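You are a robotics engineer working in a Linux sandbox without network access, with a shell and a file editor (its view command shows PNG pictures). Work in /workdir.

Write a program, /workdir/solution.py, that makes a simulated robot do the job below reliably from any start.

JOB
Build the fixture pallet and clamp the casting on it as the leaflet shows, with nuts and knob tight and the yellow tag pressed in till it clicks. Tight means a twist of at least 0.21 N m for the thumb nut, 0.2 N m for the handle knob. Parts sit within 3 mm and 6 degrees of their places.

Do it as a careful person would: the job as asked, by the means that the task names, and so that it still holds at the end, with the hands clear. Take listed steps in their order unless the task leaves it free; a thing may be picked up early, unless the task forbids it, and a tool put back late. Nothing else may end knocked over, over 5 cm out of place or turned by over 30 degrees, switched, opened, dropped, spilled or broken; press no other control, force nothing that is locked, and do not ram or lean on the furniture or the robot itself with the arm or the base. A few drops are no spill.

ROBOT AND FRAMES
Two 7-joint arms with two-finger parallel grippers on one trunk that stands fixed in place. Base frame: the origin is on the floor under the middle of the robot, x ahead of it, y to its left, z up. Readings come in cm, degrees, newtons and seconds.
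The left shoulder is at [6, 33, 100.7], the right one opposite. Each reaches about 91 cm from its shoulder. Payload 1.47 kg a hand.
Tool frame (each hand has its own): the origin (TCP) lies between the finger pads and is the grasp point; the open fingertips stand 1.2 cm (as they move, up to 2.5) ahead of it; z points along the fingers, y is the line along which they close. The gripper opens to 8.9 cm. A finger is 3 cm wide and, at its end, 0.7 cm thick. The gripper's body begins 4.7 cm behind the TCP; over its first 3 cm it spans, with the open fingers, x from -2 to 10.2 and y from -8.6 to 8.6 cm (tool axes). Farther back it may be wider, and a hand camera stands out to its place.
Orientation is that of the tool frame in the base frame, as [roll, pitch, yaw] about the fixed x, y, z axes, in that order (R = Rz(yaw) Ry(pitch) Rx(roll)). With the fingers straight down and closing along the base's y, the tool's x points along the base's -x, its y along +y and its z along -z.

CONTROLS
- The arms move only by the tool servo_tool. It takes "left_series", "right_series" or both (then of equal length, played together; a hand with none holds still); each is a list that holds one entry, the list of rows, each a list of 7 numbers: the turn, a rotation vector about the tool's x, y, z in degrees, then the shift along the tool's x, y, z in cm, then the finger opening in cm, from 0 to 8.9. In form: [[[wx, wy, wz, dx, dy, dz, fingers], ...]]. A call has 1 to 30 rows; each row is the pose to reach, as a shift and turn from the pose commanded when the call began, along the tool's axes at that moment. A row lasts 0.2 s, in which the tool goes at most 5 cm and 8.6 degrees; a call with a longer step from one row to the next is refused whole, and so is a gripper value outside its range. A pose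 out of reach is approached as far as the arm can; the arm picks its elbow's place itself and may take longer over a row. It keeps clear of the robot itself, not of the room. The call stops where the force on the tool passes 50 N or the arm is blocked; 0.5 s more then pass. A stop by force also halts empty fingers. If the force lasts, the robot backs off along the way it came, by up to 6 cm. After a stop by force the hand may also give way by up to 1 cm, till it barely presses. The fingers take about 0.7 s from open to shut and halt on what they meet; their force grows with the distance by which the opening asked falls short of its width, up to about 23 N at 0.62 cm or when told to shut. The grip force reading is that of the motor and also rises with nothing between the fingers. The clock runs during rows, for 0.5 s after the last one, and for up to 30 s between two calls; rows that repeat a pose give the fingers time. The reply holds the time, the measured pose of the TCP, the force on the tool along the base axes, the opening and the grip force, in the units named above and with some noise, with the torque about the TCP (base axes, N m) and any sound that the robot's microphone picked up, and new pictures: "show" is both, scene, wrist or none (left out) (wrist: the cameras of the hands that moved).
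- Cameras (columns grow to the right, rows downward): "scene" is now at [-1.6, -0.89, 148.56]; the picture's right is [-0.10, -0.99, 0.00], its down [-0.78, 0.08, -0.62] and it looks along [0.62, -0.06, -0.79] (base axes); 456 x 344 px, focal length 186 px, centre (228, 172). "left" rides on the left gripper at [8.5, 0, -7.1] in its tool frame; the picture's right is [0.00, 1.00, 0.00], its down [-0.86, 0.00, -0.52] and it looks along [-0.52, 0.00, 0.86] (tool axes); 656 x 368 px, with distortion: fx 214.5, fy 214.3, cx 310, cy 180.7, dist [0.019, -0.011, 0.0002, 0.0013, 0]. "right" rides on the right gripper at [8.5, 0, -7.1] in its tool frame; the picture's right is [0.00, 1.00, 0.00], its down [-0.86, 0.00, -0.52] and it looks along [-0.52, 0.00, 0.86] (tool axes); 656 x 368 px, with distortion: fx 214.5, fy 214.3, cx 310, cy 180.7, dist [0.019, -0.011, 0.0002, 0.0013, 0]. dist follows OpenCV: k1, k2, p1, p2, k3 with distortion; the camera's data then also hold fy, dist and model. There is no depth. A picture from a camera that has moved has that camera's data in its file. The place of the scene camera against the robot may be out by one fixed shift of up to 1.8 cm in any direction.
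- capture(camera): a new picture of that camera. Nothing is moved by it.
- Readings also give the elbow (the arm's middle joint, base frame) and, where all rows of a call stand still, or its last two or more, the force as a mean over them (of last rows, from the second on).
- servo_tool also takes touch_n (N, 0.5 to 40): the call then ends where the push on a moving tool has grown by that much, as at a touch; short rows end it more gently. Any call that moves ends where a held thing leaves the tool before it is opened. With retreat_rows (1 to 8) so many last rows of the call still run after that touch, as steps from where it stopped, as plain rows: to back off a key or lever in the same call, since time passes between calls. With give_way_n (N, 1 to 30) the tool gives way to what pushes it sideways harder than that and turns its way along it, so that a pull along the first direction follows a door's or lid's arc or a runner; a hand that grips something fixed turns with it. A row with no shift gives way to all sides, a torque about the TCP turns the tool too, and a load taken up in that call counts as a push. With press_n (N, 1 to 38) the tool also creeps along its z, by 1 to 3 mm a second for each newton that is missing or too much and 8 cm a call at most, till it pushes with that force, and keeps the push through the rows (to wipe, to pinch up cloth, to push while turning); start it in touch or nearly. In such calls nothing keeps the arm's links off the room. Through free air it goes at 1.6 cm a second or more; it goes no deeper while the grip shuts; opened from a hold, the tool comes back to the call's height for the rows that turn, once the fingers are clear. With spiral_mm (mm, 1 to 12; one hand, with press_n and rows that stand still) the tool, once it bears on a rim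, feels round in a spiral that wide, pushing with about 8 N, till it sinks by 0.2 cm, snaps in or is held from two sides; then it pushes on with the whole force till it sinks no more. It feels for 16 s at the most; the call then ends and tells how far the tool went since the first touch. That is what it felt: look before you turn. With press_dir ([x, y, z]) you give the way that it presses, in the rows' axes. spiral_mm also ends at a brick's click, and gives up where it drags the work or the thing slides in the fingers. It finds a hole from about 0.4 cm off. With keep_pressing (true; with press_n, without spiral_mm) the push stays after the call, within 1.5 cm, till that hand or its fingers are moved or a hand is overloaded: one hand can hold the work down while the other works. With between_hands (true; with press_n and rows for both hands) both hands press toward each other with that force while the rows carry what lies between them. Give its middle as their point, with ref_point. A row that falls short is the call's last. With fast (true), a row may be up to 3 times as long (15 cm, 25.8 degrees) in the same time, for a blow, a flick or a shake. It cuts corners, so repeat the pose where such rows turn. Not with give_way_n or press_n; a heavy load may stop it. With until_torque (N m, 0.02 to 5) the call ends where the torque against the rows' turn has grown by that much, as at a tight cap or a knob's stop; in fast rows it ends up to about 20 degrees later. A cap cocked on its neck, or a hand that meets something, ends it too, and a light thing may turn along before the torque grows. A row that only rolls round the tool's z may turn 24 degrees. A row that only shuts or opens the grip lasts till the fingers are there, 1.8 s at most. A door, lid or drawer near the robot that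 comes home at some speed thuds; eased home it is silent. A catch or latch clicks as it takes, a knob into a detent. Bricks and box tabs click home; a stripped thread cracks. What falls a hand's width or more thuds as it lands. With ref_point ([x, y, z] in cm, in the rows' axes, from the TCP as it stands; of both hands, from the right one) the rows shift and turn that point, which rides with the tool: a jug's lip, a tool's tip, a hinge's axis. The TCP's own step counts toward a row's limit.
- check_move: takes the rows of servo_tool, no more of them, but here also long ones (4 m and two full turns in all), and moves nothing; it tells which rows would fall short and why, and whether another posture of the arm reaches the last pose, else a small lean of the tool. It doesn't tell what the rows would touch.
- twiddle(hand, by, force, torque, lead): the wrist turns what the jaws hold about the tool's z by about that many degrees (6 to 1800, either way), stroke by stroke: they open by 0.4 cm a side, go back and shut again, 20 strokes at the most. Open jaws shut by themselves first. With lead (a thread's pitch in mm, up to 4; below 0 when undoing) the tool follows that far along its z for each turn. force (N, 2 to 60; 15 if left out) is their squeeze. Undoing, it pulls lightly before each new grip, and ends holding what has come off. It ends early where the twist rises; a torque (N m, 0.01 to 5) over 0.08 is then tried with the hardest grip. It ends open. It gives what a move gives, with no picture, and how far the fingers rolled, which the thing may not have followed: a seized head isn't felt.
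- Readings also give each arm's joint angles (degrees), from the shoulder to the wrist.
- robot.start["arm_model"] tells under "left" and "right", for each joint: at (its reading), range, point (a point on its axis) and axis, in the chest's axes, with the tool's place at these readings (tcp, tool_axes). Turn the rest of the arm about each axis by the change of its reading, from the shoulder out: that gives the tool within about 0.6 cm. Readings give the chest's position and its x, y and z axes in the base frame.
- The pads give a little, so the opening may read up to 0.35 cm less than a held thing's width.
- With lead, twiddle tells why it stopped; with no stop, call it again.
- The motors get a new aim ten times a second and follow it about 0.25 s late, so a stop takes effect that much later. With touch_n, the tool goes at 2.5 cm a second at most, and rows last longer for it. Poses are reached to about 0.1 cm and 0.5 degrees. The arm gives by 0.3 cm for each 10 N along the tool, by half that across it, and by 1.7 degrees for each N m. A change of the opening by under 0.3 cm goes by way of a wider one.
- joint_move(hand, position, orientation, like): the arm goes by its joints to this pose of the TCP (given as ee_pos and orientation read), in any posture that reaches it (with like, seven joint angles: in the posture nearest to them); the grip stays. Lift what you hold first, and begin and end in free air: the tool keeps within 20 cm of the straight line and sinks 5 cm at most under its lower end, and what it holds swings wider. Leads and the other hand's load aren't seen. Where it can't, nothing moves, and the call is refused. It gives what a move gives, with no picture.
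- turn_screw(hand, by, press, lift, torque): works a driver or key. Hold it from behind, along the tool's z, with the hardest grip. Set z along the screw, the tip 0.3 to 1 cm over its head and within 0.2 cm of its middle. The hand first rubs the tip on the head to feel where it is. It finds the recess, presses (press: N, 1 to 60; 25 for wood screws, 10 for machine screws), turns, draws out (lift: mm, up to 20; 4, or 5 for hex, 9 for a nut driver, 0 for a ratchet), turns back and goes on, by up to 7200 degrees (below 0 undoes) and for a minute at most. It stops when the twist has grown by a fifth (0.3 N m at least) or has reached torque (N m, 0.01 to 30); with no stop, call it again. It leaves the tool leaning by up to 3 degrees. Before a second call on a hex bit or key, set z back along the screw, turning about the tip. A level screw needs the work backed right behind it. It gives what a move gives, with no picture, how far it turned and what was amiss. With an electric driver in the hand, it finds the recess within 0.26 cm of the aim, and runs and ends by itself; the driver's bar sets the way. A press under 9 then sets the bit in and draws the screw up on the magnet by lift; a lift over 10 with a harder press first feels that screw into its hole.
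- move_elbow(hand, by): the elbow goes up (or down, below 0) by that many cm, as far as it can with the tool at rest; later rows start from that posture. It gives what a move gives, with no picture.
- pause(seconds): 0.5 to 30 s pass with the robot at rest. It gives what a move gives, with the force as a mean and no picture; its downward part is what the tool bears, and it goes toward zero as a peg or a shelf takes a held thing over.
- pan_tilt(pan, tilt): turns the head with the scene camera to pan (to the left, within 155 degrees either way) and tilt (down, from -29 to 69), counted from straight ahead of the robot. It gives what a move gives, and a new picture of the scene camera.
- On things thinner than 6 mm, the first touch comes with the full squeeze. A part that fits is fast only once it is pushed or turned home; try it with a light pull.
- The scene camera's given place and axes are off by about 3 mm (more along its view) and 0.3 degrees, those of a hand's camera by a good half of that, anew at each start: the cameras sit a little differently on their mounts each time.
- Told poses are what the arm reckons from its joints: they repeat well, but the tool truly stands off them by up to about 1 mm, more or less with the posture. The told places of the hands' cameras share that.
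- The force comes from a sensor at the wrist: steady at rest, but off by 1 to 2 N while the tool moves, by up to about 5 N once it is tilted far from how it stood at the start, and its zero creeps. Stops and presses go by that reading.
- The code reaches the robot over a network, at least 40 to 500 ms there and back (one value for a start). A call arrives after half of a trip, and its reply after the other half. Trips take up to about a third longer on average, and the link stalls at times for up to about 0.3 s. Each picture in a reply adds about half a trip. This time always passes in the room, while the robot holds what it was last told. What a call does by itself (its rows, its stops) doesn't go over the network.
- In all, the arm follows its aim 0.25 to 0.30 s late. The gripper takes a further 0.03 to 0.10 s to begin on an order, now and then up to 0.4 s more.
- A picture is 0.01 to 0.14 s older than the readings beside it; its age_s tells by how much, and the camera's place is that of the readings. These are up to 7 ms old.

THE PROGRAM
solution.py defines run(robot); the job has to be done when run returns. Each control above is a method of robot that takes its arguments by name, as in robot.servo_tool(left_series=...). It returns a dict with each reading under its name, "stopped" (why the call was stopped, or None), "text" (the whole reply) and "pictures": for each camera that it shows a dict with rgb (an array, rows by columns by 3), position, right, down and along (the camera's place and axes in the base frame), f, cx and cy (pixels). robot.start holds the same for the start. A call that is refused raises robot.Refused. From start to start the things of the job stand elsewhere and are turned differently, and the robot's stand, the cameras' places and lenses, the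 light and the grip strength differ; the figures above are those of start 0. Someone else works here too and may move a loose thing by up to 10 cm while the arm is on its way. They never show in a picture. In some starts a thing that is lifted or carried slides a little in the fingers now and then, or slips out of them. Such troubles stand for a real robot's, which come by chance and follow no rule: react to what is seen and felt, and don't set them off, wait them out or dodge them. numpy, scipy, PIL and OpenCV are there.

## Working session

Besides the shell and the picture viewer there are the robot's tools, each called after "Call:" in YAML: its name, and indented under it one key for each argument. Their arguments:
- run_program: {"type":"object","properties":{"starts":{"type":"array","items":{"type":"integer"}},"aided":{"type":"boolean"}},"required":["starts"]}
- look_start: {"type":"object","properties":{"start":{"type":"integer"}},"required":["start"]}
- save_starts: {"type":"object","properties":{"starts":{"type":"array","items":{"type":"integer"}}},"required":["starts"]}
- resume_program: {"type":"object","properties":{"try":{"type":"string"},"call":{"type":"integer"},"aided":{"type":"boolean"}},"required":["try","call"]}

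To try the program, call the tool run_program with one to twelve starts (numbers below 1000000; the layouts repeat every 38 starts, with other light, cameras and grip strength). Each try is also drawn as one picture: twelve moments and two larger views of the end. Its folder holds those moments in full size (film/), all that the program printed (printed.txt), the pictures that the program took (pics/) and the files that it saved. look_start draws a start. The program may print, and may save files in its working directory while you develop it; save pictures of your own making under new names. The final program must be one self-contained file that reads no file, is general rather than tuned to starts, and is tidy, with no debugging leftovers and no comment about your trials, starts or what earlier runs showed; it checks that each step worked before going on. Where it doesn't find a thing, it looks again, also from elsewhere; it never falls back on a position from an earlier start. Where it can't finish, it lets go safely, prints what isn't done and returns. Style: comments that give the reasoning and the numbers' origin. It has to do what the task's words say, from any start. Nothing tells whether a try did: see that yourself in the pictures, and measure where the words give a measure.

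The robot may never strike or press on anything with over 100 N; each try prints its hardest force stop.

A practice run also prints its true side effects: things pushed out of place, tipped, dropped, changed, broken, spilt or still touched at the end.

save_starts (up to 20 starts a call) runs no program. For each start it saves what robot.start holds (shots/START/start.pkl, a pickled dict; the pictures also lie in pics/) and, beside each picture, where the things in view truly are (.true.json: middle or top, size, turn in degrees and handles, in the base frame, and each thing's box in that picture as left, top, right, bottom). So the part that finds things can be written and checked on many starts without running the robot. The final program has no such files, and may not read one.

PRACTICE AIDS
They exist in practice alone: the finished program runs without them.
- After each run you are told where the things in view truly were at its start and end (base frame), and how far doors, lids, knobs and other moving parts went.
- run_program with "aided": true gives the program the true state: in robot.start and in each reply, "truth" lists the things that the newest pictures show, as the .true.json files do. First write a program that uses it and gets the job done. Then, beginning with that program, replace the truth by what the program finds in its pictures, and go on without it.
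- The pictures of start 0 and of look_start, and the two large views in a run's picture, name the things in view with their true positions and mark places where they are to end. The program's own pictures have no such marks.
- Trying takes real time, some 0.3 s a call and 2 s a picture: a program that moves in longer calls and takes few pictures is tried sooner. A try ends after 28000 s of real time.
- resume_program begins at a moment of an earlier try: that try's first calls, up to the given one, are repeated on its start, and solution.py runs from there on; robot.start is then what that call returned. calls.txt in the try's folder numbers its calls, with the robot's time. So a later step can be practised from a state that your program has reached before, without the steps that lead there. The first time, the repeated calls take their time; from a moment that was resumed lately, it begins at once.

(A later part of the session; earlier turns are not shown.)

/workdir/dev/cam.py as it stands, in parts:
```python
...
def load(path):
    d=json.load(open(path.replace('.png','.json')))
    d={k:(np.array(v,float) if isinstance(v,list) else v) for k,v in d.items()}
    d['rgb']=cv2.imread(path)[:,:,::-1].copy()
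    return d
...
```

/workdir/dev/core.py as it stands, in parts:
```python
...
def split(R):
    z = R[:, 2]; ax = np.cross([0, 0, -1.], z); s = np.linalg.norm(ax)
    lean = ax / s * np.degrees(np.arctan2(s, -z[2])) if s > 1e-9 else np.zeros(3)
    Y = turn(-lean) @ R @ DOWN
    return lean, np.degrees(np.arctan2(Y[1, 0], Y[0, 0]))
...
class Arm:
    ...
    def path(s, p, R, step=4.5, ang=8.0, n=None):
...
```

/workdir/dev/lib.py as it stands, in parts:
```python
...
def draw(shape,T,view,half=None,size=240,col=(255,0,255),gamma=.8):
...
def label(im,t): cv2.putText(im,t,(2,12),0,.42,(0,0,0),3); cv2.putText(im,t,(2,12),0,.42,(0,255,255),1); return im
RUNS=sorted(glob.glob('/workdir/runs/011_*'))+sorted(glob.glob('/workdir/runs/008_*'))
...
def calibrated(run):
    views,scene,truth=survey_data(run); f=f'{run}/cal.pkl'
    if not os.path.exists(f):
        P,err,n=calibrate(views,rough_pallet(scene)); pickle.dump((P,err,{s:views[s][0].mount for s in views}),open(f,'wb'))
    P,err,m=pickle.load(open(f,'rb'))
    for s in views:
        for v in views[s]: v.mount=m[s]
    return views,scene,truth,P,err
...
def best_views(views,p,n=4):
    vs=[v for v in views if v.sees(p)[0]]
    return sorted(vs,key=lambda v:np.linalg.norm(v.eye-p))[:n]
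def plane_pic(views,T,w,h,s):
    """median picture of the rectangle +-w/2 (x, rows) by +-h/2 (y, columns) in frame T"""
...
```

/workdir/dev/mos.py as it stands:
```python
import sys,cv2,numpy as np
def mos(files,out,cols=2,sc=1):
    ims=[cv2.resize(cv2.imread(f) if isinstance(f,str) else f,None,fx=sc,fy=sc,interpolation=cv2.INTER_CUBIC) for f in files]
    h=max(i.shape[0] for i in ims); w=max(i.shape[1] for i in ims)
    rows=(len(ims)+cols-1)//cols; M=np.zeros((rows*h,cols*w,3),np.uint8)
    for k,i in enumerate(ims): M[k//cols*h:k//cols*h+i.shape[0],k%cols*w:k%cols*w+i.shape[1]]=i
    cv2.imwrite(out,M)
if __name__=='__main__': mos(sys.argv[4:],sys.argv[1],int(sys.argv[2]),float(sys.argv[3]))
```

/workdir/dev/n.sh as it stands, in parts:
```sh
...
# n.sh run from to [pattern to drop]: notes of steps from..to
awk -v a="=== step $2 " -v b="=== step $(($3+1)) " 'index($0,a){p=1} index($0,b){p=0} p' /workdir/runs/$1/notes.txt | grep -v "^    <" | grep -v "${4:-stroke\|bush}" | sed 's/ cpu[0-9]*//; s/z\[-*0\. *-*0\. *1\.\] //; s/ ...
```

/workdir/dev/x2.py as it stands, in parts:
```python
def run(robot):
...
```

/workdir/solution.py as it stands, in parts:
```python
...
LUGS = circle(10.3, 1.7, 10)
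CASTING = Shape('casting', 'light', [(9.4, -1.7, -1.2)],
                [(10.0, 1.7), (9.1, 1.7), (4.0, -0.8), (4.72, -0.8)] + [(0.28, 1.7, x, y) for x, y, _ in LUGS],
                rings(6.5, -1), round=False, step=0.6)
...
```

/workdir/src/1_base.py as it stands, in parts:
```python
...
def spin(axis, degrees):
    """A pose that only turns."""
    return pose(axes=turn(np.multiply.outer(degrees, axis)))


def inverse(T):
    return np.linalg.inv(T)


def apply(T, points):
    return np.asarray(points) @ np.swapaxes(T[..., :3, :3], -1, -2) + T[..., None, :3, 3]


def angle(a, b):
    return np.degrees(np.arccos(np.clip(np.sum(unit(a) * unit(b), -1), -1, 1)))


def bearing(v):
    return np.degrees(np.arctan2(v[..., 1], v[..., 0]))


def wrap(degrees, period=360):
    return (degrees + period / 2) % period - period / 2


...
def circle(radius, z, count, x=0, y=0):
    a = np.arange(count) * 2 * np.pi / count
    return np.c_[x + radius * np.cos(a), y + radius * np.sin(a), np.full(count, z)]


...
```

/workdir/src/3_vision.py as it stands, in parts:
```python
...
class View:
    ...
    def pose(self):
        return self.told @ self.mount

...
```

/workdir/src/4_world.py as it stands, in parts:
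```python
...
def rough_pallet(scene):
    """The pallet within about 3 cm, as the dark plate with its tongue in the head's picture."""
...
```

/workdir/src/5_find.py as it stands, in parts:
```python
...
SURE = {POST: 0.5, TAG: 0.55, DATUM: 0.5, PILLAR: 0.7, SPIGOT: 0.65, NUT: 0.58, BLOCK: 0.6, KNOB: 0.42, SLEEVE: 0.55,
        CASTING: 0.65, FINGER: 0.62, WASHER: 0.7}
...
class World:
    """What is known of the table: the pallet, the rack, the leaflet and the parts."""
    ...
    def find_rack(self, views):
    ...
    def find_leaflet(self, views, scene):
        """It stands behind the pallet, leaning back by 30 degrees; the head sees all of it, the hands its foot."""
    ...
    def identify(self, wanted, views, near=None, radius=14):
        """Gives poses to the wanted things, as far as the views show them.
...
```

Call:
run_program:
  starts: [26,27,28,29,30,31,34,35,36,37]
  aided: true

```text
start 26: the program ran to its end; ended at 45 s after 14 calls; force stops 0; side effects: none; picture: runs/016_start26/film.png
truly, at the start (base frame, cm): rest post middle [83.6, -24.8, 77.3], turned -92.0 degrees; rest post middle [74.9, -43.0, 77.3], turned 100.0 degrees; rest post middle [91.6, -18.2, 77.3], turned 176.0 degrees; rest post middle [69.4, -42.8, 77.3], turned -95.0 degrees; centre pillar middle [64.6, -7.8, 76.3], turned 78.0 degrees; locating spigot middle [52.0, 30.1, 75.5], turned 25.0 degrees; datum ball middle [84.6, -0.3, 76.7], turned -48.0 degrees; handle block middle [66.2, 21.2, 75.1], turned -22.0 degrees; casting middle [72.3, 39.2, 75.7], turned -172.0 degrees; clamp sleeve middle [76.0, -27.0, 80.1], turned -90.0 degrees; clamp finger middle [45.9, 2.0, 74.5], turned -95.0 degrees; clamp washer middle [52.5, -27.0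, 76.6], turned -90.0 degrees; clamp sleeve middle [76.0, -34.0, 80.1], turned -90.0 degrees; clamp finger middle [45.1, -19.3, 74.5], turned -1.0 degrees; clamp washer middle [52.5, -34.0, 76.6], turned -90.0 degrees; thumb nut middle [46.3, -31.9, 74.8], turned 170.0 degrees
truly, at the end (base frame, cm): rest post middle [83.6, -24.8, 77.3], turned -92.0 degrees; rest post middle [74.9, -43.0, 77.3], turned 100.0 degrees; rest post middle [91.6, -18.2, 77.3], turned 176.0 degrees; rest post middle [69.4, -42.8, 77.3], turned -95.0 degrees; centre pillar middle [64.6, -7.8, 76.3], turned 78.0 degrees; locating spigot middle [52.0, 30.1, 75.5], turned 25.0 degrees; datum ball middle [84.6, -0.3, 76.7], turned -48.0 degrees; handle block middle [66.2, 21.2, 75.1], turned -22.0 degrees; casting middle [72.3, 39.2, 75.7], turned -172.0 degrees; clamp sleeve middle [76.0, -27.0, 80.1], turned -90.0 degrees; clamp finger middle [45.9, 2.0, 74.5], turned -95.0 degrees; clamp washer middle [52.5, -27.0, 76.6], turned -90.0 degrees; clamp sleeve middle [76.0, -34.0, 80.1], turned -90.0 degrees; clamp finger middle [45.1, -19.3, 74.5], turned -1.0 degrees; clamp washer middle [52.5, -34.0, 76.6], turned -90.0 degrees; thumb nut middle [46.3, -31.9, 74.8], turned 170.0 degrees
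20 61

start 27: the program ran to its end; ended at 48 s after 14 calls; force stops 0; side effects: none; picture: runs/016_start27/film.png
truly, at the start (base frame, cm): rest post middle [31.8, -11.0, 77.3], turned -112.0 degrees; rest post middle [57.4, -12.0, 77.3], turned -87.0 degrees; rest post middle [43.9, -48.3, 77.3], turned 59.0 degrees; rest post middle [32.0, -22.4, 77.3], turned -27.0 degrees; centre pillar middle [39.9, -16.2, 77.9], turned -74.0 degrees; locating spigot middle [36.8, 16.7, 75.5], turned -172.0 degrees; datum ball middle [63.4, -11.4, 76.7], turned 93.0 degrees; handle block middle [36.0, 38.8, 75.1], turned -47.0 degrees; casting middle [55.9, 30.4, 75.7], turned 12.0 degrees; clamp sleeve middle [61.0, -32.0, 80.1], turned -90.0 degrees; clamp finger middle [31.4, -46.2, 74.5], turned -147.0 degrees; clamp washer middle [37.5, -32.0, 76.6], turned -90.0 degrees; clamp sleeve middle [61.0, -39.0, 80.1], turned -90.0 degrees; clamp finger middle [64.3, -45.2, 74.5], turned 28.0 degrees; clamp washer middle [37.5, -39.0, 76.6], turned -90.0 degrees; thumb nut middle [52.1, -12.5, 74.8], turned 17.0 degrees
truly, at the end (base frame, cm): rest post middle [31.8, -11.0, 77.3], turned -112.0 degrees; rest post middle [57.4, -12.0, 77.3], turned -87.0 degrees; rest post middle [43.9, -48.3, 77.3], turned 59.0 degrees; rest post middle [32.0, -22.4, 77.3], turned -27.0 degrees; centre pillar middle [39.9, -16.2, 77.9], turned -74.0 degrees; locating spigot middle [36.8, 16.7, 75.5], turned -172.0 degrees; datum ball middle [63.4, -11.4, 76.7], turned 93.0 degrees; handle block middle [36.0, 38.8, 75.1], turned -47.0 degrees; casting middle [55.9, 30.4, 75.7], turned 12.0 degrees; clamp sleeve middle [61.0, -32.0, 80.1], turned -90.0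 degrees; clamp finger middle [31.4, -46.2, 74.5], turned -147.0 degrees; clamp washer middle [37.5, -32.0, 76.6], turned -90.0 degrees; clamp sleeve middle [61.0, -39.0, 80.1], turned -90.0 degrees; clamp finger middle [64.3, -45.2, 74.5], turned 28.0 degrees; clamp washer middle [37.5, -39.0, 76.6], turned -90.0 degrees; thumb nut middle [52.1, -12.5, 74.8], turned 17.0 degrees
19 56

start 28: the program ran to its end; ended at 41 s after 13 calls; force stops 0; side effects: none; picture: runs/016_start28/film.png
truly, at the start (base frame, cm): rest post middle [89.0, -27.6, 77.3], turned 174.0 degrees; rest post middle [75.3, -10.7, 77.3], turned 2.0 degrees; rest post middle [55.4, -47.4, 77.3], turned -128.0 degrees; rest post middle [50.5, -47.2, 77.3], turned -130.0 degrees; centre pillar middle [78.9, -30.5, 75.7], turned 92.0 degrees; locating spigot middle [44.6, 20.9, 75.5], turned -34.0 degrees; datum ball middle [85.2, -41.3, 76.7], turned 176.0 degrees; handle block middle [45.4, 35.1, 75.1], turned 127.0 degrees; casting middle [66.3, 32.8, 75.7], turned 157.0 degrees; clamp sleeve middle [71.0, -32.0, 80.1], turned -90.0 degrees; clamp finger middle [56.8, -31.4, 76.1], turned 21.0 degrees; clamp washer middle [47.5, -32.0, 76.6], turned -90.0 degrees; clamp sleeve middle [71.0, -39.0, 80.1], turned -90.0 degrees; clamp finger middle [43.5, -11.5, 74.5], turned 78.0 degrees; clamp washer middle [47.5, -39.0, 76.6], turned -90.0 degrees; thumb nut middle [41.7, -19.1, 74.8], turned 135.0 degrees
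truly, at the end (base frame, cm): rest post middle [89.0, -27.6, 77.3], turned 174.0 degrees; rest post middle [75.3, -10.7, 77.3], turned 2.0 degrees; rest post middle [55.4, -47.4, 77.3], turned -128.0 degrees; rest post middle [50.5, -47.2, 77.3], turned -130.0 degrees; centre pillar middle [78.9, -30.5, 75.7], turned 92.0 degrees; locating spigot middle [44.6, 20.9, 75.5], turned -34.0 degrees; handle block middle [45.4, 35.1, 75.1], turned 127.0 degrees; casting middle [66.3, 32.8, 75.7], turned 157.0 degrees; clamp sleeve middle [71.0, -32.0, 80.1], turned -90.0 degrees; clamp finger middle [56.8, -31.4, 76.1], turned 21.0 degrees; clamp washer middle [47.5, -32.0, 76.6], turned -90.0 degrees; clamp sleeve middle [71.0, -39.0, 80.1], turned -90.0 degrees; clamp finger middle [43.5, -11.5, 74.5], turned 78.0 degrees; clamp washer middle [47.5, -39.0, 76.6], turned -90.0 degrees; thumb nut middle [41.7, -19.1, 74.8], turned 135.0 degrees; handle knob middle [48.6, 43.4, 75.5], turned 83.0 degrees
21 58

start 29: the program ran to its end; ended at 46 s after 13 calls; force stops 0; side effects: none; picture: runs/016_start29/film.png
truly, at the start (base frame, cm): rest post middle [33.7, -2.8, 77.3], turned -97.0 degrees; rest post middle [68.6, 14.3, 77.3], turned 113.0 degrees; rest post middle [68.5, -10.6, 77.3], turned -116.0 degrees; rest post middle [75.0, -16.9, 77.3], turned -51.0 degrees; centre pillar middle [69.5, -25.0, 75.8], turned -84.0 degrees; locating spigot middle [34.1, 31.4, 75.5], turned -50.0 degrees; datum ball middle [62.2, -40.5, 76.7], turned -45.0 degrees; handle block middle [51.4, 61.6, 75.1], turned -125.0 degrees; casting middle [52.4, 33.9, 75.7], turned -89.0 degrees; clamp sleeve middle [61.0, -22.0, 80.1], turned -90.0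 degrees; clamp finger middle [39.9, -35.6, 74.5], turned -80.0 degrees; clamp washer middle [37.5, -22.0, 76.6], turned -90.0 degrees; clamp sleeve middle [61.0, -29.0, 80.1], turned -90.0 degrees; clamp finger middle [60.3, -35.1, 74.5], turned 81.0 degrees; clamp washer middle [37.5, -29.0, 76.6], turned -90.0 degrees; thumb nut middle [30.6, -13.8, 74.8], turned 121.0 degrees
truly, at the end (base frame, cm): rest post middle [33.7, -2.8, 77.3], turned -97.0 degrees; rest post middle [68.6, 14.3, 77.3], turned 113.0 degrees; rest post middle [68.5, -10.6, 77.3], turned -116.0 degrees; rest post middle [75.0, -16.9, 77.3], turned -51.0 degrees; centre pillar middle [69.5, -25.0, 75.8], turned -84.0 degrees; locating spigot middle [34.1, 31.4, 75.5], turned -50.0 degrees; handle block middle [51.4, 61.6, 75.1], turned -125.0 degrees; casting middle [52.4, 33.9, 75.7], turned -89.0 degrees; clamp sleeve middle [61.0, -22.0, 80.1], turned -90.0 degrees; clamp finger middle [39.9, -35.6, 74.5], turned -80.0 degrees; clamp washer middle [37.5, -22.0, 76.6], turned -90.0 degrees; clamp sleeve middle [61.0, -29.0, 80.1], turned -90.0 degrees; clamp finger middle [60.3, -35.1, 74.5], turned 81.0 degrees; clamp washer middle [37.5, -29.0, 76.6], turned -90.0 degrees; thumb nut middle [30.6, -13.8, 74.8], turned 121.0 degrees; thumb nut middle [33.3, -36.2, 74.8], turned -41.0 degrees
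17 61

start 30: the program ran to its end; ended at 43 s after 14 calls; force stops 0; side effects: none; picture: runs/016_start30/film.png
truly, at the start (base frame, cm): rest post middle [80.9, -23.6, 77.3], turned 114.0 degrees; rest post middle [60.9, -45.8, 77.3], turned -32.0 degrees; rest post middle [46.6, -49.6, 77.3], turned 41.0 degrees; rest post middle [79.6, -17.8, 77.3], turned 9.0 degrees; centre pillar middle [68.3, -12.9, 76.3], turned 163.0 degrees; locating spigot middle [46.6, 21.8, 75.5], turned 21.0 degrees; datum ball middle [41.2, -35.1, 76.7], turned 104.0 degrees; handle block middle [58.9, 51.5, 75.1], turned -168.0 degrees; casting middle [67.7, 30.4, 75.7], turned -106.0 degrees; clamp sleeve middle [71.0, -32.0, 80.1], turned -90.0 degrees; clamp finger middle [40.8, -20.4, 74.5], turned -43.0 degrees; clamp washer middle [47.5, -32.0, 76.6], turned -90.0 degrees; clamp sleeve middle [71.0, -39.0, 80.1], turned -90.0 degrees; clamp finger middle [41.4, 0.7, 74.5], turned -174.0 degrees; clamp washer middle [47.5, -39.0, 76.6], turned -90.0 degrees; thumb nut middle [69.2, -23.5, 76.4], turned 100.0 degrees
truly, at the end (base frame, cm): rest post middle [80.9, -23.6, 77.3], turned 114.0 degrees; rest post middle [60.9, -45.8, 77.3], turned -32.0 degrees; rest post middle [46.6, -49.6, 77.3], turned 41.0 degrees; rest post middle [79.6, -17.8, 77.3], turned 9.0 degrees; centre pillar middle [68.3, -12.9, 76.3], turned 163.0 degrees; locating spigot middle [46.6, 21.8, 75.5], turned 21.0 degrees; datum ball middle [41.2, -35.1, 76.7], turned 104.0 degrees; handle block middle [58.9, 51.5, 75.1], turned -168.0 degrees; casting middle [67.7, 30.4, 75.7], turned -106.0 degrees; clamp sleeve middle [71.0, -32.0, 80.1], turned -90.0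 degrees; clamp finger middle [40.8, -20.4, 74.5], turned -43.0 degrees; clamp washer middle [47.5, -32.0, 76.6], turned -90.0 degrees; clamp sleeve middle [71.0, -39.0, 80.1], turned -90.0 degrees; clamp finger middle [41.4, 0.7, 74.5], turned -174.0 degrees; clamp washer middle [47.5, -39.0, 76.6], turned -90.0 degrees; thumb nut middle [54.0, -34.2, 76.4], turned -38.0 degrees
20 60

start 31: the program ran to its end; ended at 41 s after 13 calls; force stops 0; side effects: none; picture: runs/016_start31/film.png
truly, at the start (base frame, cm): rest post middle [59.2, -49.7, 77.3], turned 51.0 degrees; rest post middle [50.8, -50.2, 77.3], turned -96.0 degrees; rest post middle [83.2, -22.9, 77.3], turned 104.0 degrees; rest post middle [41.9, -27.0, 77.3], turned -97.0 degrees; centre pillar middle [67.8, -18.1, 77.9], turned -166.0 degrees; locating spigot middle [51.0, 20.2, 75.5], turned 155.0 degrees; datum ball middle [57.6, -11.5, 76.7], turned 67.0 degrees; handle block middle [46.6, 36.3, 75.1], turned -93.0 degrees; casting middle [69.5, 27.8, 75.7], turned -95.0 degrees; clamp sleeve middle [71.0, -32.0, 80.1], turned -90.0 degrees; clamp finger middle [61.9, -17.9, 76.1], turned -5.0 degrees; clamp washer middle [47.5, -32.0, 76.6], turned -90.0 degrees; clamp sleeve middle [71.0, -39.0, 80.1], turned -90.0 degrees; clamp finger middle [73.9, -43.3, 74.5], turned 0.0 degrees; clamp washer middle [47.5, -39.0, 76.6], turned -90.0 degrees; thumb nut middle [41.5, -22.1, 74.8], turned 161.0 degrees
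truly, at the end (base frame, cm): rest post middle [59.2, -49.7, 77.3], turned 51.0 degrees; rest post middle [50.8, -50.2, 77.3], turned -96.0 degrees; rest post middle [83.2, -22.9, 77.3], turned 104.0 degrees; rest post middle [41.9, -27.0, 77.3], turned -97.0 degrees; centre pillar middle [67.8, -18.1, 77.9], turned -166.0 degrees; locating spigot middle [51.0, 20.2, 75.5], turned 155.0 degrees; datum ball middle [57.6, -11.5, 76.7], turned 67.0 degrees; handle block middle [46.6, 36.3, 75.1], turned -93.0 degrees; casting middle [69.5, 27.8, 75.7], turned -95.0 degrees; clamp sleeve middle [71.0, -32.0, 80.1], turned -90.0 degrees; clamp finger middle [61.9, -17.9, 76.1], turned -5.0 degrees; clamp washer middle [47.5, -32.0, 76.6], turned -90.0 degrees; clamp sleeve middle [71.0, -39.0, 80.1], turned -90.0 degrees; clamp washer middle [47.5, -39.0, 76.6], turned -90.0 degrees; thumb nut middle [41.5, -22.1, 74.8], turned 161.0 degrees; thumb nut middle [73.7, -11.1, 74.8], turned -45.0 degrees
20 58

start 34: the program ran to its end; ended at 43 s after 13 calls; force stops 0; side effects: none; picture: runs/016_start34/film.png
truly, at the start (base frame, cm): rest post middle [73.1, -18.1, 77.3], turned 129.0 degrees; rest post middle [67.3, -53.3, 77.3], turned -11.0 degrees; rest post middle [74.8, -41.2, 77.3], turned 20.0 degrees; rest post middle [38.4, -54.4, 77.3], turned 120.0 degrees; centre pillar middle [51.3, -33.6, 77.9], turned 125.0 degrees; locating spigot middle [60.3, 13.2, 75.5], turned -66.0 degrees; datum ball middle [77.5, -23.1, 76.7], turned 31.0 degrees; handle block middle [48.6, 25.7, 75.1], turned -102.0 degrees; casting middle [70.5, 36.0, 75.7], turned 6.0 degrees; clamp sleeve middle [66.0, -37.0, 80.1], turned -90.0 degrees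; clamp finger middle [51.3, -21.1, 76.1], turned 65.0 degrees; clamp washer middle [42.5, -37.0, 76.6], turned -90.0 degrees; clamp sleeve middle [66.0, -44.0, 80.1], turned -90.0 degrees; clamp finger middle [36.0, -42.9, 74.5], turned -139.0 degrees; clamp washer middle [42.5, -44.0, 76.6], turned -90.0 degrees; thumb nut middle [38.7, -30.3, 76.4], turned -40.0 degrees
truly, at the end (base frame, cm): rest post middle [73.1, -18.1, 77.3], turned 129.0 degrees; rest post middle [67.3, -53.3, 77.3], turned -11.0 degrees; rest post middle [74.8, -41.2, 77.3], turned 20.0 degrees; rest post middle [38.4, -54.4, 77.3], turned 120.0 degrees; centre pillar middle [51.3, -33.6, 77.9], turned 125.0 degrees; locating spigot middle [60.3, 13.2, 75.5], turned -66.0 degrees; datum ball middle [77.5, -23.1, 76.7], turned 31.0 degrees; handle block middle [48.6, 25.7, 75.1], turned -102.0 degrees; casting middle [70.5, 36.0, 75.7], turned 6.0 degrees; clamp sleeve middle [66.0, -37.0, 80.1], turned -90.0 degrees; clamp finger middle [51.3, -21.1, 76.1], turned 65.0 degrees; clamp washer middle [42.5, -37.0, 76.6], turned -90.0 degrees; clamp sleeve middle [66.0, -44.0, 80.1], turned -90.0 degrees; clamp finger middle [36.0, -42.9, 74.5], turned -139.0 degrees; clamp washer middle [42.5, -44.0, 76.6], turned -90.0 degrees; thumb nut middle [38.7, -30.3, 76.4], turned -40.0 degrees
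19 53

start 35: the program ran to its end; ended at 48 s after 13 calls; force stops 0; side effects: none; picture: runs/016_start35/film.png
truly, at the start (base frame, cm): rest post middle [53.7, -37.4, 77.3], turned 21.0 degrees; rest post middle [35.4, -4.9, 77.3], turned -85.0 degrees; rest post middle [37.4, 1.3, 77.3], turned 110.0 degrees; rest post middle [49.4, -43.5, 77.3], turned -90.0 degrees; centre pillar middle [64.8, -36.1, 76.3], turned 116.0 degrees; locating spigot middle [41.6, 31.9, 75.5], turned 109.0 degrees; datum ball middle [74.3, -18.4, 76.7], turned 89.0 degrees; handle block middle [39.1, 44.6, 75.1], turned 82.0 degrees; casting middle [61.4, 35.8, 75.7], turned -84.0 degrees; clamp sleeve middle [66.0, -22.0, 80.1], turned -90.0 degrees; clamp finger middle [45.8, -6.2, 76.1], turned -110.0 degrees; clamp washer middle [42.5, -22.0, 76.6], turned -90.0 degrees; clamp sleeve middle [66.0, -29.0, 80.1], turned -90.0 degrees; clamp finger middle [44.1, -12.9, 76.1], turned -149.0 degrees; clamp washer middle [42.5, -29.0, 76.6], turned -90.0 degrees; thumb nut middle [63.8, -3.6, 75.1], turned -174.0 degrees
truly, at the end (base frame, cm): rest post middle [53.7, -37.4, 77.3], turned 21.0 degrees; rest post middle [35.4, -4.9, 77.3], turned -85.0 degrees; rest post middle [37.4, 1.3, 77.3], turned 110.0 degrees; rest post middle [49.4, -43.5, 77.3], turned -90.0 degrees; centre pillar middle [64.8, -36.1, 76.3], turned 116.0 degrees; locating spigot middle [41.6, 31.9, 75.5], turned 109.0 degrees; handle block middle [39.1, 44.6, 75.1], turned 82.0 degrees; casting middle [61.4, 35.8, 75.7], turned -84.0 degrees; clamp sleeve middle [66.0, -22.0, 80.1], turned -90.0 degrees; clamp finger middle [45.8, -6.2, 76.1], turned -110.0 degrees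; clamp washer middle [42.5, -22.0, 76.6], turned -90.0 degrees; clamp sleeve middle [66.0, -29.0, 80.1], turned -90.0 degrees; clamp finger middle [44.1, -12.9, 76.1], turned -149.0 degrees; clamp washer middle [42.5, -29.0, 76.6], turned -90.0 degrees; thumb nut middle [63.8, -3.6, 75.1], turned -174.0 degrees; thumb nut middle [56.5, -3.0, 74.8], turned 10.0 degrees
18 62

start 36: the program ran to its end; ended at 43 s after 13 calls; force stops 0; side effects: none; picture: runs/016_start36/film.png
truly, at the start (base frame, cm): rest post middle [70.7, 7.7, 77.3], turned 159.0 degrees; rest post middle [77.2, -24.0, 77.3], turned -151.0 degrees; rest post middle [52.2, -1.4, 77.3], turned 134.0 degrees; rest post middle [68.6, -13.3, 77.3], turned 23.0 degrees; centre pillar middle [61.3, -37.4, 76.3], turned 26.0 degrees; locating spigot middle [36.5, 26.3, 75.5], turned 77.0 degrees; datum ball middle [56.2, 25.6, 76.7], turned 102.0 degrees; handle block middle [35.8, 40.1, 75.1], turned 117.0 degrees; casting middle [55.5, 41.3, 75.7], turned -173.0 degrees; clamp sleeve middle [61.0, -22.0, 80.1], turned -90.0 degrees; clamp finger middle [52.7, -15.4, 76.1], turned -102.0 degrees; clamp washer middle [37.5, -22.0, 76.6], turned -90.0 degrees; clamp sleeve middle [61.0, -29.0, 80.1], turned -90.0 degrees; clamp finger middle [43.0, -2.5, 74.5], turned -156.0 degrees; clamp washer middle [37.5, -29.0, 76.6], turned -90.0 degrees; thumb nut middle [33.2, -3.5, 74.8], turned -54.0 degrees
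truly, at the end (base frame, cm): rest post middle [70.7, 7.7, 77.3], turned 159.0 degrees; rest post middle [77.2, -24.0, 77.3], turned -151.0 degrees; rest post middle [52.2, -1.4, 77.3], turned 134.0 degrees; rest post middle [68.6, -13.3, 77.3], turned 23.0 degrees; centre pillar middle [61.3, -37.4, 76.3], turned 26.0 degrees; locating spigot middle [36.5, 26.3, 75.5], turned 77.0 degrees; datum ball middle [56.2, 25.6, 76.7], turned 102.0 degrees; handle block middle [35.8, 40.1, 75.1], turned 117.0 degrees; casting middle [55.5, 41.3, 75.7], turned -173.0 degrees; clamp sleeve middle [61.0, -22.0, 80.1], turned -90.0 degrees; clamp finger middle [52.7, -15.4, 76.1], turned -102.0 degrees; clamp washer middle [37.5, -22.0, 76.6], turned -90.0 degrees; clamp sleeve middle [61.0, -29.0, 80.1], turned -90.0 degrees; clamp finger middle [43.0, -2.5, 74.5], turned -156.0 degrees; clamp washer middle [37.5, -29.0, 76.6], turned -90.0 degrees; thumb nut middle [33.2, -3.5, 74.8], turned -54.0 degrees
17 59

start 37: the program ran to its end; ended at 41 s after 13 calls; force stops 0; side effects: none; picture: runs/016_start37/film.png
truly, at the start (base frame, cm): rest post middle [71.1, 20.3, 77.3], turned -156.0 degrees; rest post middle [53.4, -40.8, 75.1], turned -3.0 degrees; rest post middle [29.3, -11.2, 77.3], turned 69.0 degrees; rest post middle [46.9, -6.9, 77.3], turned -164.0 degrees; centre pillar middle [67.1, -34.7, 76.3], turned 138.0 degrees; locating spigot middle [51.3, 23.6, 75.5], turned 91.0 degrees; datum ball middle [68.9, -22.5, 76.7], turned -37.0 degrees; handle block middle [37.4, 29.3, 75.1], turned 5.0 degrees; casting middle [58.0, 44.2, 75.7], turned 89.0 degrees; clamp sleeve middle [61.0, -27.0, 80.1], turned -90.0 degrees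; clamp finger middle [35.1, -13.3, 76.1], turned 50.0 degrees; clamp washer middle [37.5, -27.0, 76.6], turned -90.0 degrees; clamp sleeve middle [61.0, -34.0, 80.1], turned -90.0 degrees; clamp finger middle [62.6, -41.0, 74.5], turned -42.0 degrees; clamp washer middle [37.5, -34.0, 76.6], turned -90.0 degrees; thumb nut middle [44.6, -29.7, 76.4], turned -66.0 degrees
truly, at the end (base frame, cm): rest post middle [71.1, 20.3, 77.3], turned -156.0 degrees; rest post middle [53.4, -40.8, 75.1], turned -3.0 degrees; rest post middle [29.3, -11.2, 77.3], turned 69.0 degrees; rest post middle [46.9, -6.9, 77.3], turned -164.0 degrees; centre pillar middle [67.1, -34.7, 76.3], turned 138.0 degrees; locating spigot middle [51.3, 23.6, 75.5], turned 91.0 degrees; handle block middle [37.4, 29.3, 75.1], turned 5.0 degrees; casting middle [58.0, 44.2, 75.7], turned 89.0 degrees; clamp sleeve middle [61.0, -27.0, 80.1], turned -90.0 degrees; clamp finger middle [35.1, -13.3, 76.1], turned 50.0 degrees; clamp washer middle [37.5, -27.0, 76.6], turned -90.0 degrees; clamp sleeve middle [61.0, -34.0, 80.1], turned -90.0 degrees; clamp finger middle [62.6, -41.0, 74.5], turned -42.0 degrees; clamp washer middle [37.5, -34.0, 76.6], turned -90.0 degrees; thumb nut middle [44.6, -29.7, 76.4], turned -66.0 degrees; thumb nut middle [56.2, -43.2, 74.8], turned -69.0 degrees
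18 58
```

```bash
cd /workdir && ls runs | grep -c "01[56]_" && ls runs/015_start2 runs/015_start2/pics | tr '\n' ' ' && python - <<'E'
import pickle
t=pickle.load(open('/workdir/runs/015_start2/truth.pkl','rb'))
print(len(t)); print(t[0]); print([x['name'] for x in t])
E
grep -l "fix.pkl','wb" dev/*.py
```

```text
22
runs/015_start2: calls.log calls.txt film film.png pics printed.txt solution.py truth.pkl  runs/015_start2/pics: 000_left.json 000_left.png 000_right.json 000_right.png 000_scene.json 000_scene.png 003_scene.json 003_scene.png 004_left.json 004_left.png 004_right.json 004_right.png 005_left.json 005_left.png 005_right.json 005_right.png 006_left.json 006_left.png 006_right.json 006_right.png 008_left.json 008_left.png 008_right.json 008_right.png 009_left.json 009_left.png 009_right.json 009_right.png 011_left.json 011_left.png 011_right.json 011_right.png 013_left.json 013_left.png 013_right.json 013_right.png 014_left.json 014_left.png 014_right.json 014_right.png 016_left.json 016_left.png 016_right.json 016_right.png 19
{'name': 'rest post', 'centre': [67.6, -16.0, 77.3], 'size': [2.3, 2.3, 6.6], 'yaw': 38.0, 'tilt': 0, 'foot_top_z': [74.0, 80.6]}
['rest post', 'rest post', 'rest post', 'rest post', 'centre pillar', 'locating spigot', 'handle block', 'casting', 'clamp sleeve', 'clamp finger', 'clamp washer', 'clamp sleeve', 'clamp finger', 'clamp washer', 'thumb nut', 'thumb nut', 'datum ball', 'thumb nut', 'handle knob']
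dev/t7.py
```

```bash
cd /workdir/dev && sed -i "s#^RUNS=.*#RUNS=sorted(glob.glob('/workdir/runs/011_*')+glob.glob('/workdir/runs/008_*')+glob.glob('/workdir/runs/01[56]_*'),key=lambda r:int(r.split('start')[1]))#" lib.py && cat > t8.py <<'E'
from lib import *
cv2.setNumThreads(1)
def one(run):
    views,scene,truth,P,err=calibrated(run); V=views['left']+views['right']
    W=World(P)
    if not os.path.exists(run+'/fix.pkl'):
        scene.told[:3,3]+=P[:3,3]-rough_pallet(scene)[:3,3]
        W.find_rack(V); s=W.find_leaflet(V,scene); pickle.dump((W.rack,W.leaflet),open(run+'/fix.pkl','wb'))
    W.rack,W.leaflet=pickle.load(open(run+'/fix.pkl','rb')); t=time.time()
    W.identify(W.things,V); n=run.split('start')[1]; out=f'{n} {time.time()-t:.0f}s'; last=None; ims=[]
    for th in sorted(W.things,key=lambda t:t.shape.name):
        if th.pose is None: out+=f' {th.shape.name[-4:]}:NONE'; continue
        tr=[x for x in truth if x['name']==th.shape.name and np.linalg.norm(th.place-x['centre'])<.5]; tilt=angle(th.pose[:3,2],Z)
        ok='?' if not tr else '' if min(abs(tr[0]['tilt']-tilt),abs(180-tr[0]['tilt']-tilt))<7 else f'!{tr[0]["tilt"]}'
        if th.shape is CASTING and tr and abs(wrap(tr[0]['yaw']-bearing(th.pose[:3,0]),36))>2: ok+=f"yaw{wrap(tr[0]['yaw']-bearing(th.pose[:3,0]),36):.0f}"
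        if tilt>1 or th.merit<.8*SURE[th.shape] or ok.startswith(('!','y')):
            out+=f' {th.shape.name[-4:]}:{int(th.merit*100)}'+(f'@{tilt:.0f}' if tilt>1 else '')+'L'*th.leaning+ok
            ims.append(label(draw(th.shape,th.pose,best_views(V,th.place)[0],size=150),f'{n} {th.merit:.2f} {tilt:.0f}{ok}'))
    for x in truth:
        if not any(th.pose is not None and th.shape.name==x['name'] and np.linalg.norm(th.place-x['centre'])<.5 for th in W.things): out+=f'\n   MISSED {x["name"]} {x["centre"]} {x["tilt"]}'
    pickle.dump([(th.shape.name,th.pose,th.merit,th.leaning) for th in W.things],open(run+'/found.pkl','wb'))
    return out,ims
if __name__=='__main__':
    from multiprocessing import Pool
    I=[]
    with Pool(2,maxtasksperchild=2) as p:
        for o,ims in p.imap(one,RUNS if len(sys.argv)<2 else [r for r in RUNS if r.split('start')[1] in sys.argv[1:]]): print(o,flush=True); I+=ims
    mos(I,'/tmp/a.png',12)
E
time python t8.py 2>&1 | tee /tmp/t8.out
```

```text
0 9s ting:95yaw6  nut:72@30L  nut:48@90  nut:44@64L
1 7s nger:63@90
2 6s ting:110yaw-13 nger:69@157L
3 10s ting:92yaw-7 nger:59@27L  nut:43@90?
4 9s ting:97yaw11  nut:33@63L
5 9s ting:85yaw-6 post:61@90 post:47@90
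6 6s ting:87yaw17
7 8s ting:107yaw16
8 10s ting:85yaw5 llar:69@89L post:40@90
9 8s llar:78@90 nger:59@28L
multiprocessing.pool.RemoteTraceback: 
"""
Traceback (most recent call last):
  File "/workdir/dev/t8.py", line 18, in one
    ims.append(label(draw(th.shape,th.pose,best_views(V,th.place)[0],size=150),f'{n} {th.merit:.2f} {tilt:.0f}{ok}'))
                                           ~~~~~~~~~~~~~~~~~~~~~~^^^
IndexError: list index out of range
"""

The above exception was the direct cause of the following exception:

Traceback (most recent call last):
  File "/workdir/dev/t8.py", line 27, in <module>
    for o,ims in p.imap(one,RUNS if len(sys.argv)<2 else [r for r in RUNS if r.split('start')[1] in sys.argv[1:]]): print(o,flush=True); I+=ims
                 ~~~~~~^^^^^^^^^^^^^^^^^^^^^^^^^^^^^^^^^^^^^^^^^^^^^^^^^^^^^^^^^^^^^^^^^^^^^^^^^^^^^^^^^^^^^^^^^^^
IndexError: list index out of range
real	0m55.831s
user	1m46.901s
sys	0m2.767s
```

```bash
cd /workdir/dev && sed -i 's/best_views(V,th.place)\[0\]/min(V,key=lambda v:np.linalg.norm(v.eye-th.place)+50*(v.free[tuple(np.clip(np.int32(v.project([th.place])[1::-1]).ravel(),0,[367,655]))]==0))/' t8.py && cat > t16.py <<'E'
from lib import *
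ims=[]
for n in (0,2,6,7,1,8):
    run=[r for r in RUNS if r.endswith(f'start{n}')][0]
    views,scene,truth,P,err=calibrated(run); V=views['left']+views['right']
    t=[x for x in truth if x['name']=='casting'][0]
    T=[T for nm,T,m,l in pickle.load(open(run+'/found.pkl','rb')) if nm=='casting'][0]
    F=pose(T[:3,3]+Z*1.7)@spin(Z,t['yaw'])
    im=plane_pic(best_views(V,T[:3,3],3),F,24,24,20)
    for p in apply(inverse(F)@T,LUGS): cv2.circle(im,(int((12-p[1])*20),int((12-p[0])*20)),3,(255,0,255),-1)
    ims.append(label(im,f"{n} {t['yaw']} {t['size']} {bearing(T[:3,0]):.0f}"))
mos(ims,'/tmp/v.png',3)
E
python t16.py
```

```text
(no output)
```

View /tmp/v.png

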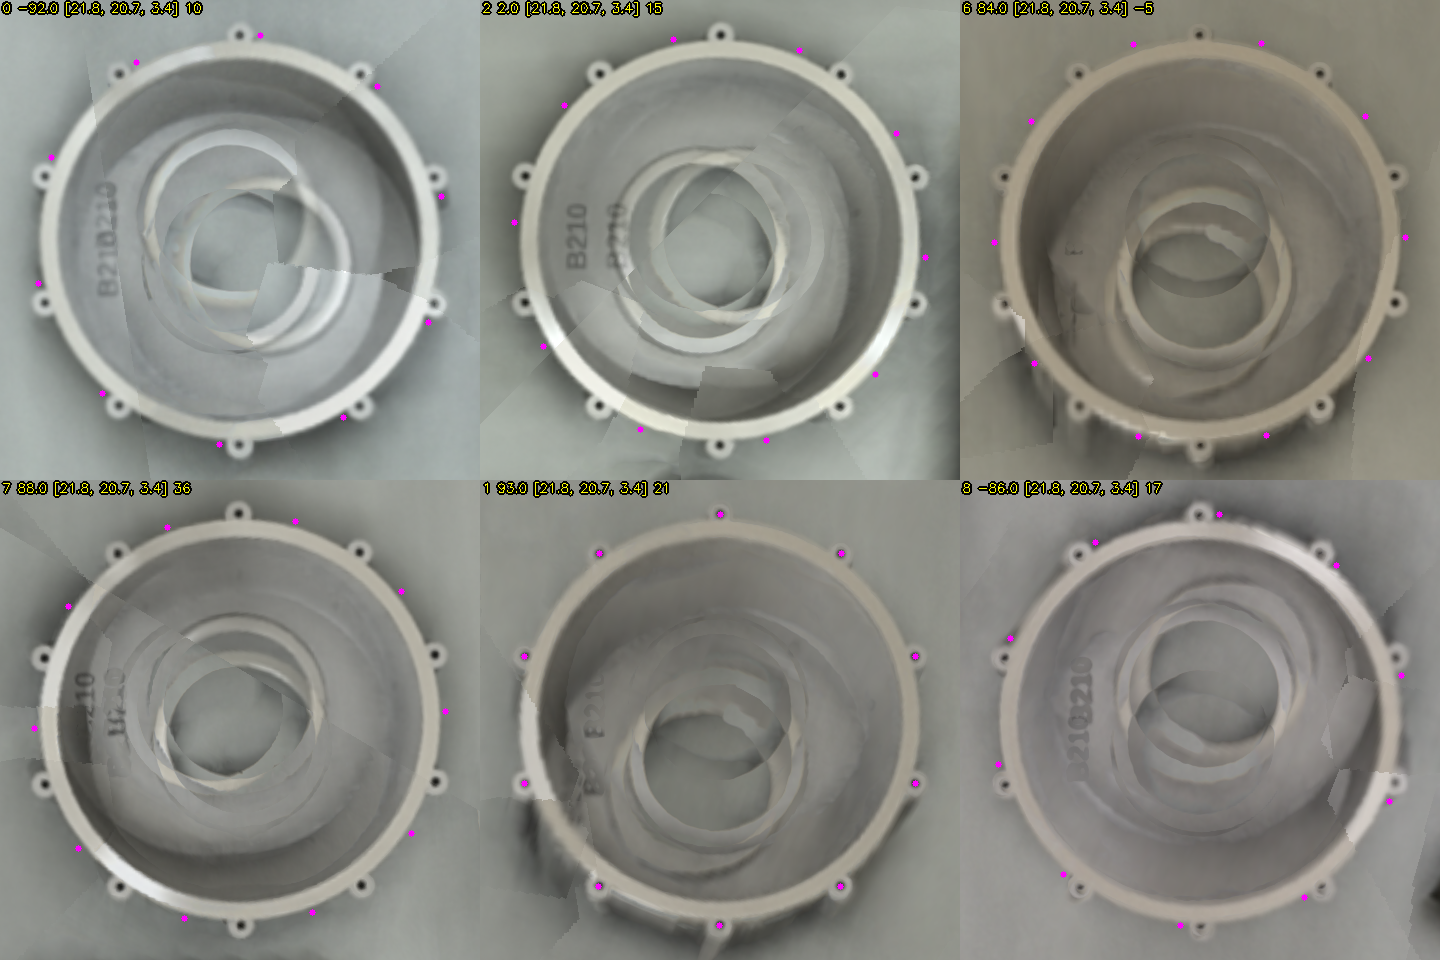

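```bash
cd /workdir && ls pics dev/pics 2>/dev/null | tr '\n' ' '; ls -la *.md *.txt *.png 2>/dev/null; python - <<'E'
import json
t=json.load(open('/workdir/shots/0/pics/000_scene.true.json'))
print(type(t), str(t)[:300])
for x in (t if isinstance(t,list) else t.get('things',[])):
    if 'cast' in x['name'] or 'leaf' in x['name']: print(x)
E
```

```text
pics: a.png b.png c.png d.png leaf0.png leaf1.png leaf2.png scenes.png <class 'dict'> {'time_s': 0.0, 'things': [{'name': 'rest post', 'centre': [69.8, -52.8, 77.3], 'size': [2.3, 2.3, 6.6], 'yaw': -171.0, 'tilt': 0, 'foot_top_z': [74.0, 80.6], 'box': [305, 136, 312, 147]}, {'name': 'rest post', 'centre': [40.5, -29.5, 77.3], 'size': [2.3, 2.3, 6.6], 'yaw': 68.0, 'tilt': 0, 'foot_top
{'name': 'casting', 'centre': [65.6, 24.0, 75.7], 'size': [21.8, 20.7, 3.4], 'yaw': -92.0, 'tilt': 0, 'foot_top_z': [74.0, 77.4], 'box': [144, 144, 188, 176]}
```

View /workdir/pics/leaf1.png

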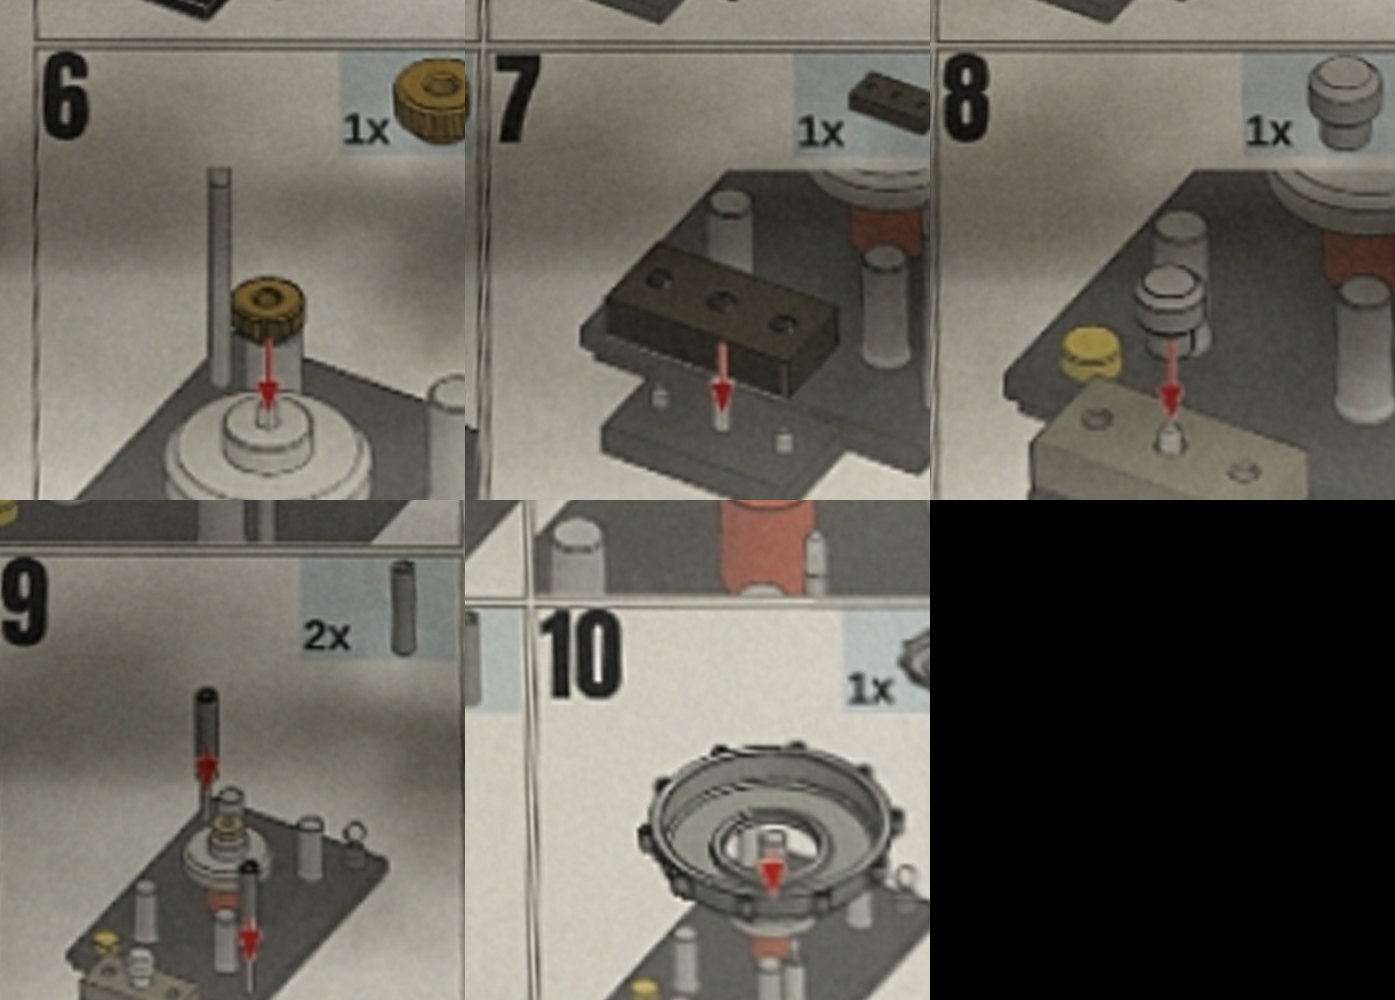

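```bash
cd /workdir && python -c "
import cv2
for i in range(3): print(cv2.imread(f'pics/leaf{i}.png').shape)"
```

```text
(1000, 1395, 3)
(1000, 1395, 3)
(1000, 1395, 3)
```

```bash
cd /workdir && grep -h -B2 "thread turned" runs/013_*/notes.txt | grep -v "snap\|^--" | sed 's/ cpu[0-9]*//; s/  */ /g' | cut -c1-150 | head -60; grep -h "screwing\|slow" runs/013_start12/notes.txt | sed 's/ cpu[0-9]*//; s/  */ /g' | cut -c1-130; grep -h "spiral_mm" runs/014_start12/calls.log | sed -n '1p;8p' | cut -c1-900
```

```text
[311 604s] insert peck [0. 0.] left 0.53 of 0.95 [-0.01 -0.03] [-0.2 1.7 -0.2]
[316 614s] thread turned 190 push 1.4 then -0.3 pull -5.0 [-0.01 -0.03 0.49 0. ]
[384 764s] insert peck [0. 0.] left 0.47 of 0.85 [-0.09 -0.1 ] [-2.2 0.8 1.5]
[389 774s] thread turned 200 push 1.2 then -1.7 pull -6.8 [0.07 0.04 0.38 0. ]
[570 1208s] insert peck [0. 0.] left 0.88 of 1.15 [0.01 0.03] [ 0.2 -0.1 0.9]
[574 1214s] thread turned 60 push 1.7 then 0.9 pull -1.6 [ 0.04 -0.02 0.84 0. ]
[580 1224s] thread turned 60 push 3.0 then 1.6 pull -3.5 [ 0. -0. 0.85 0. ]
[883 1868s] insert peck [0. 0.] left 0.74 of 1.15 [-0.02 -0.16] [ 0.5 -0.7 -1. ]
[887 1875s] thread turned 104 push 1.1 then -2.2 pull -8.1 [-0.16 -0.07 0.7 0. ]
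[322 674s] insert peck [0. 0.] left 0.83 of 0.95 [-0.01 0.05] [0.4 0.1 0.4]
[324 677s] insert peck [0.02 0.08] left 0.82 of 0.95 [0.04 0.12] [-0.5 0.5 0.5]
[329 686s] thread turned 200 push 2.8 then 1.6 pull -2.1 [-0.03 0.02 0.74 0. ]
[394 826s] insert peck [0. 0.] left 0.65 of 0.85 [-0.05 -0.01] [-0.1 0.5 0.2]
[399 836s] thread turned 200 push 1.6 then -1.7 pull -8.1 [0.04 0.1 0.57 0. ]
[286 641s] insert peck [0. 0.] left 0.71 of 0.95 [0.03 0.08] [ 0.2 -0.8 0.2]
[291 652s] thread turned 200 push 2.9 then 1.4 pull -3.9 [0.04 0.07 0.64 0. ]
[499 1051s] insert peck [0. 0.] left 0.69 of 0.85 [ 0.1 -0.07] [ 1.1 -1.2 0. ]
[504 1062s] thread turned 200 push 1.3 then -0.7 pull -5.1 [0.02 0.17 0.6 0. ]
[665 1499s] insert peck [0. 0.] left 0.75 of 1.15 [0.05 0.01] [ 0.8 -0.4 0. ]
[669 1506s] thread turned 100 push 1.0 then -0.3 pull -2.7 [-0.01 0.18 0.73 0. ]
[675 1519s] thread turned 100 push 0.4 then -0.7 pull -3.0 [-0. 0.15 0.75 0. ]
[681 1532s] thread turned 100 push 0.3 then -0.9 pull -3.0 [0.01 0.13 0.75 0. ]
[687 1545s] thread turned 100 push 0.9 then -0.5 pull -2.7 [0.01 0.14 0.79 0. ]
[712 1602s] insert peck [0. 0.] left 0.81 of 1.15 [0.06 0.01] [0.1 0.5 0.6]
[717 1613s] thread turned 200 push 3.7 then 1.8 pull -1.8 [0.16 0.15 0.73 0. ]
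[770 1741s] insert peck [0. 0.] left 0.76 of 1.15 [-0.02 -0.02] [ 0.4 -1. -0.3]
[775 1752s] thread turned 200 push 2.2 then 0.2 pull -3.6 [-0.07 0.12 0.69 0. ]
[318 616s] screwing right 300 0.00 0.49
[355 702s] slow +6 True [ 0.6 1.8 -0.6] [-0.22 0. -0.26] 
[356 703s] slow +3 True [ 0.2 1.9 -0.5] [-0.28 0.03 -0.22] 
[391 776s] screwing left 300 0.00 0.37
[425 856s] slow +15 True [ 0.6 -0.1 0.2] [ 0.06 0.08 -0.22] 
[426 858s] slow +3 True [ 1.2 -0.1 0.2] [-0.03 0.08 -0.21] 
[582 1226s] screwing left 300 0.00 0.85
[623 1310s] slow +11 True [ 0.6 -0.2 0.2] [ 0.07 0.04 -0.22] 
[624 1312s] slow +3 True [ 0.7 -0.4 0.2] [ 0.06 0.02 -0.25] 
[889 1877s] screwing right 300 0.00 0.70
[925 1956s] slow +24 True [ 0.5 3.4 -0.3] [-0.45 0.02 -0.16] 
[926 1957s] slow +2 True [ 0. 2.8 -0.2] [-0.32 0.05 -0.31] 
70 t=175.5 real=268 servo_tool {'left_series': '2rows last [-0.0, -0.0, -0.0, 0.0, 0.0, 0.0, 0.0]', 'press_n': 6, 'spiral_mm': 3, 'press_dir': [0.26050450864264835, -0.0016850667691720306, 0.9654711603806903]} p=[65.01, 9.81, 81.89] o=[-179.8, 16.4, -149.6] F=[0.6, 0.1, -0.2] T=[-0.01, -0.04, -0.01] gap=2.08 j=[17.4, 35.5, 8.8, 95.8, -27.8, 42.4, -105.9] TRUE[-0.01  0.07  0.03] tilt 1/1 the left tool went since the first touch: [0.16, 0.18, -1.08] | stopped in row 2 (left hand): it sank and bears again, or is held from two sides; the commanded pose is now the measured one
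303 t=712.5 real=1120 servo_tool {'left_series': '2rows last [-0.0, 0.0, -0.0, 0.0, -0.0, 0.0, 0.0]', 'press_n': 6, 'spiral_mm': 3, 'press_dir': [-0.003490651415223733, -0.005235931932136364, 0.9999801999887296]} p=[57.95, 6.05, 85.96] o=[179.9, 0.4, -150.0] F=[0.4, -1.2, -1.7] T=[0.05, 0.03, 0.01] gap=3.36 j=[1.4, 32.0, 31.6, 96.6, -19.8, 56.9, -109.9] TRUE[-0.09  0.02 -0.03] tilt 0/1 the left tool went since the first touch: [-0.05, 0.08, -0.05] | stopped in row 2 (left hand): it sank and bears again, or is held from two sides; the commanded pose is now the measured one
```

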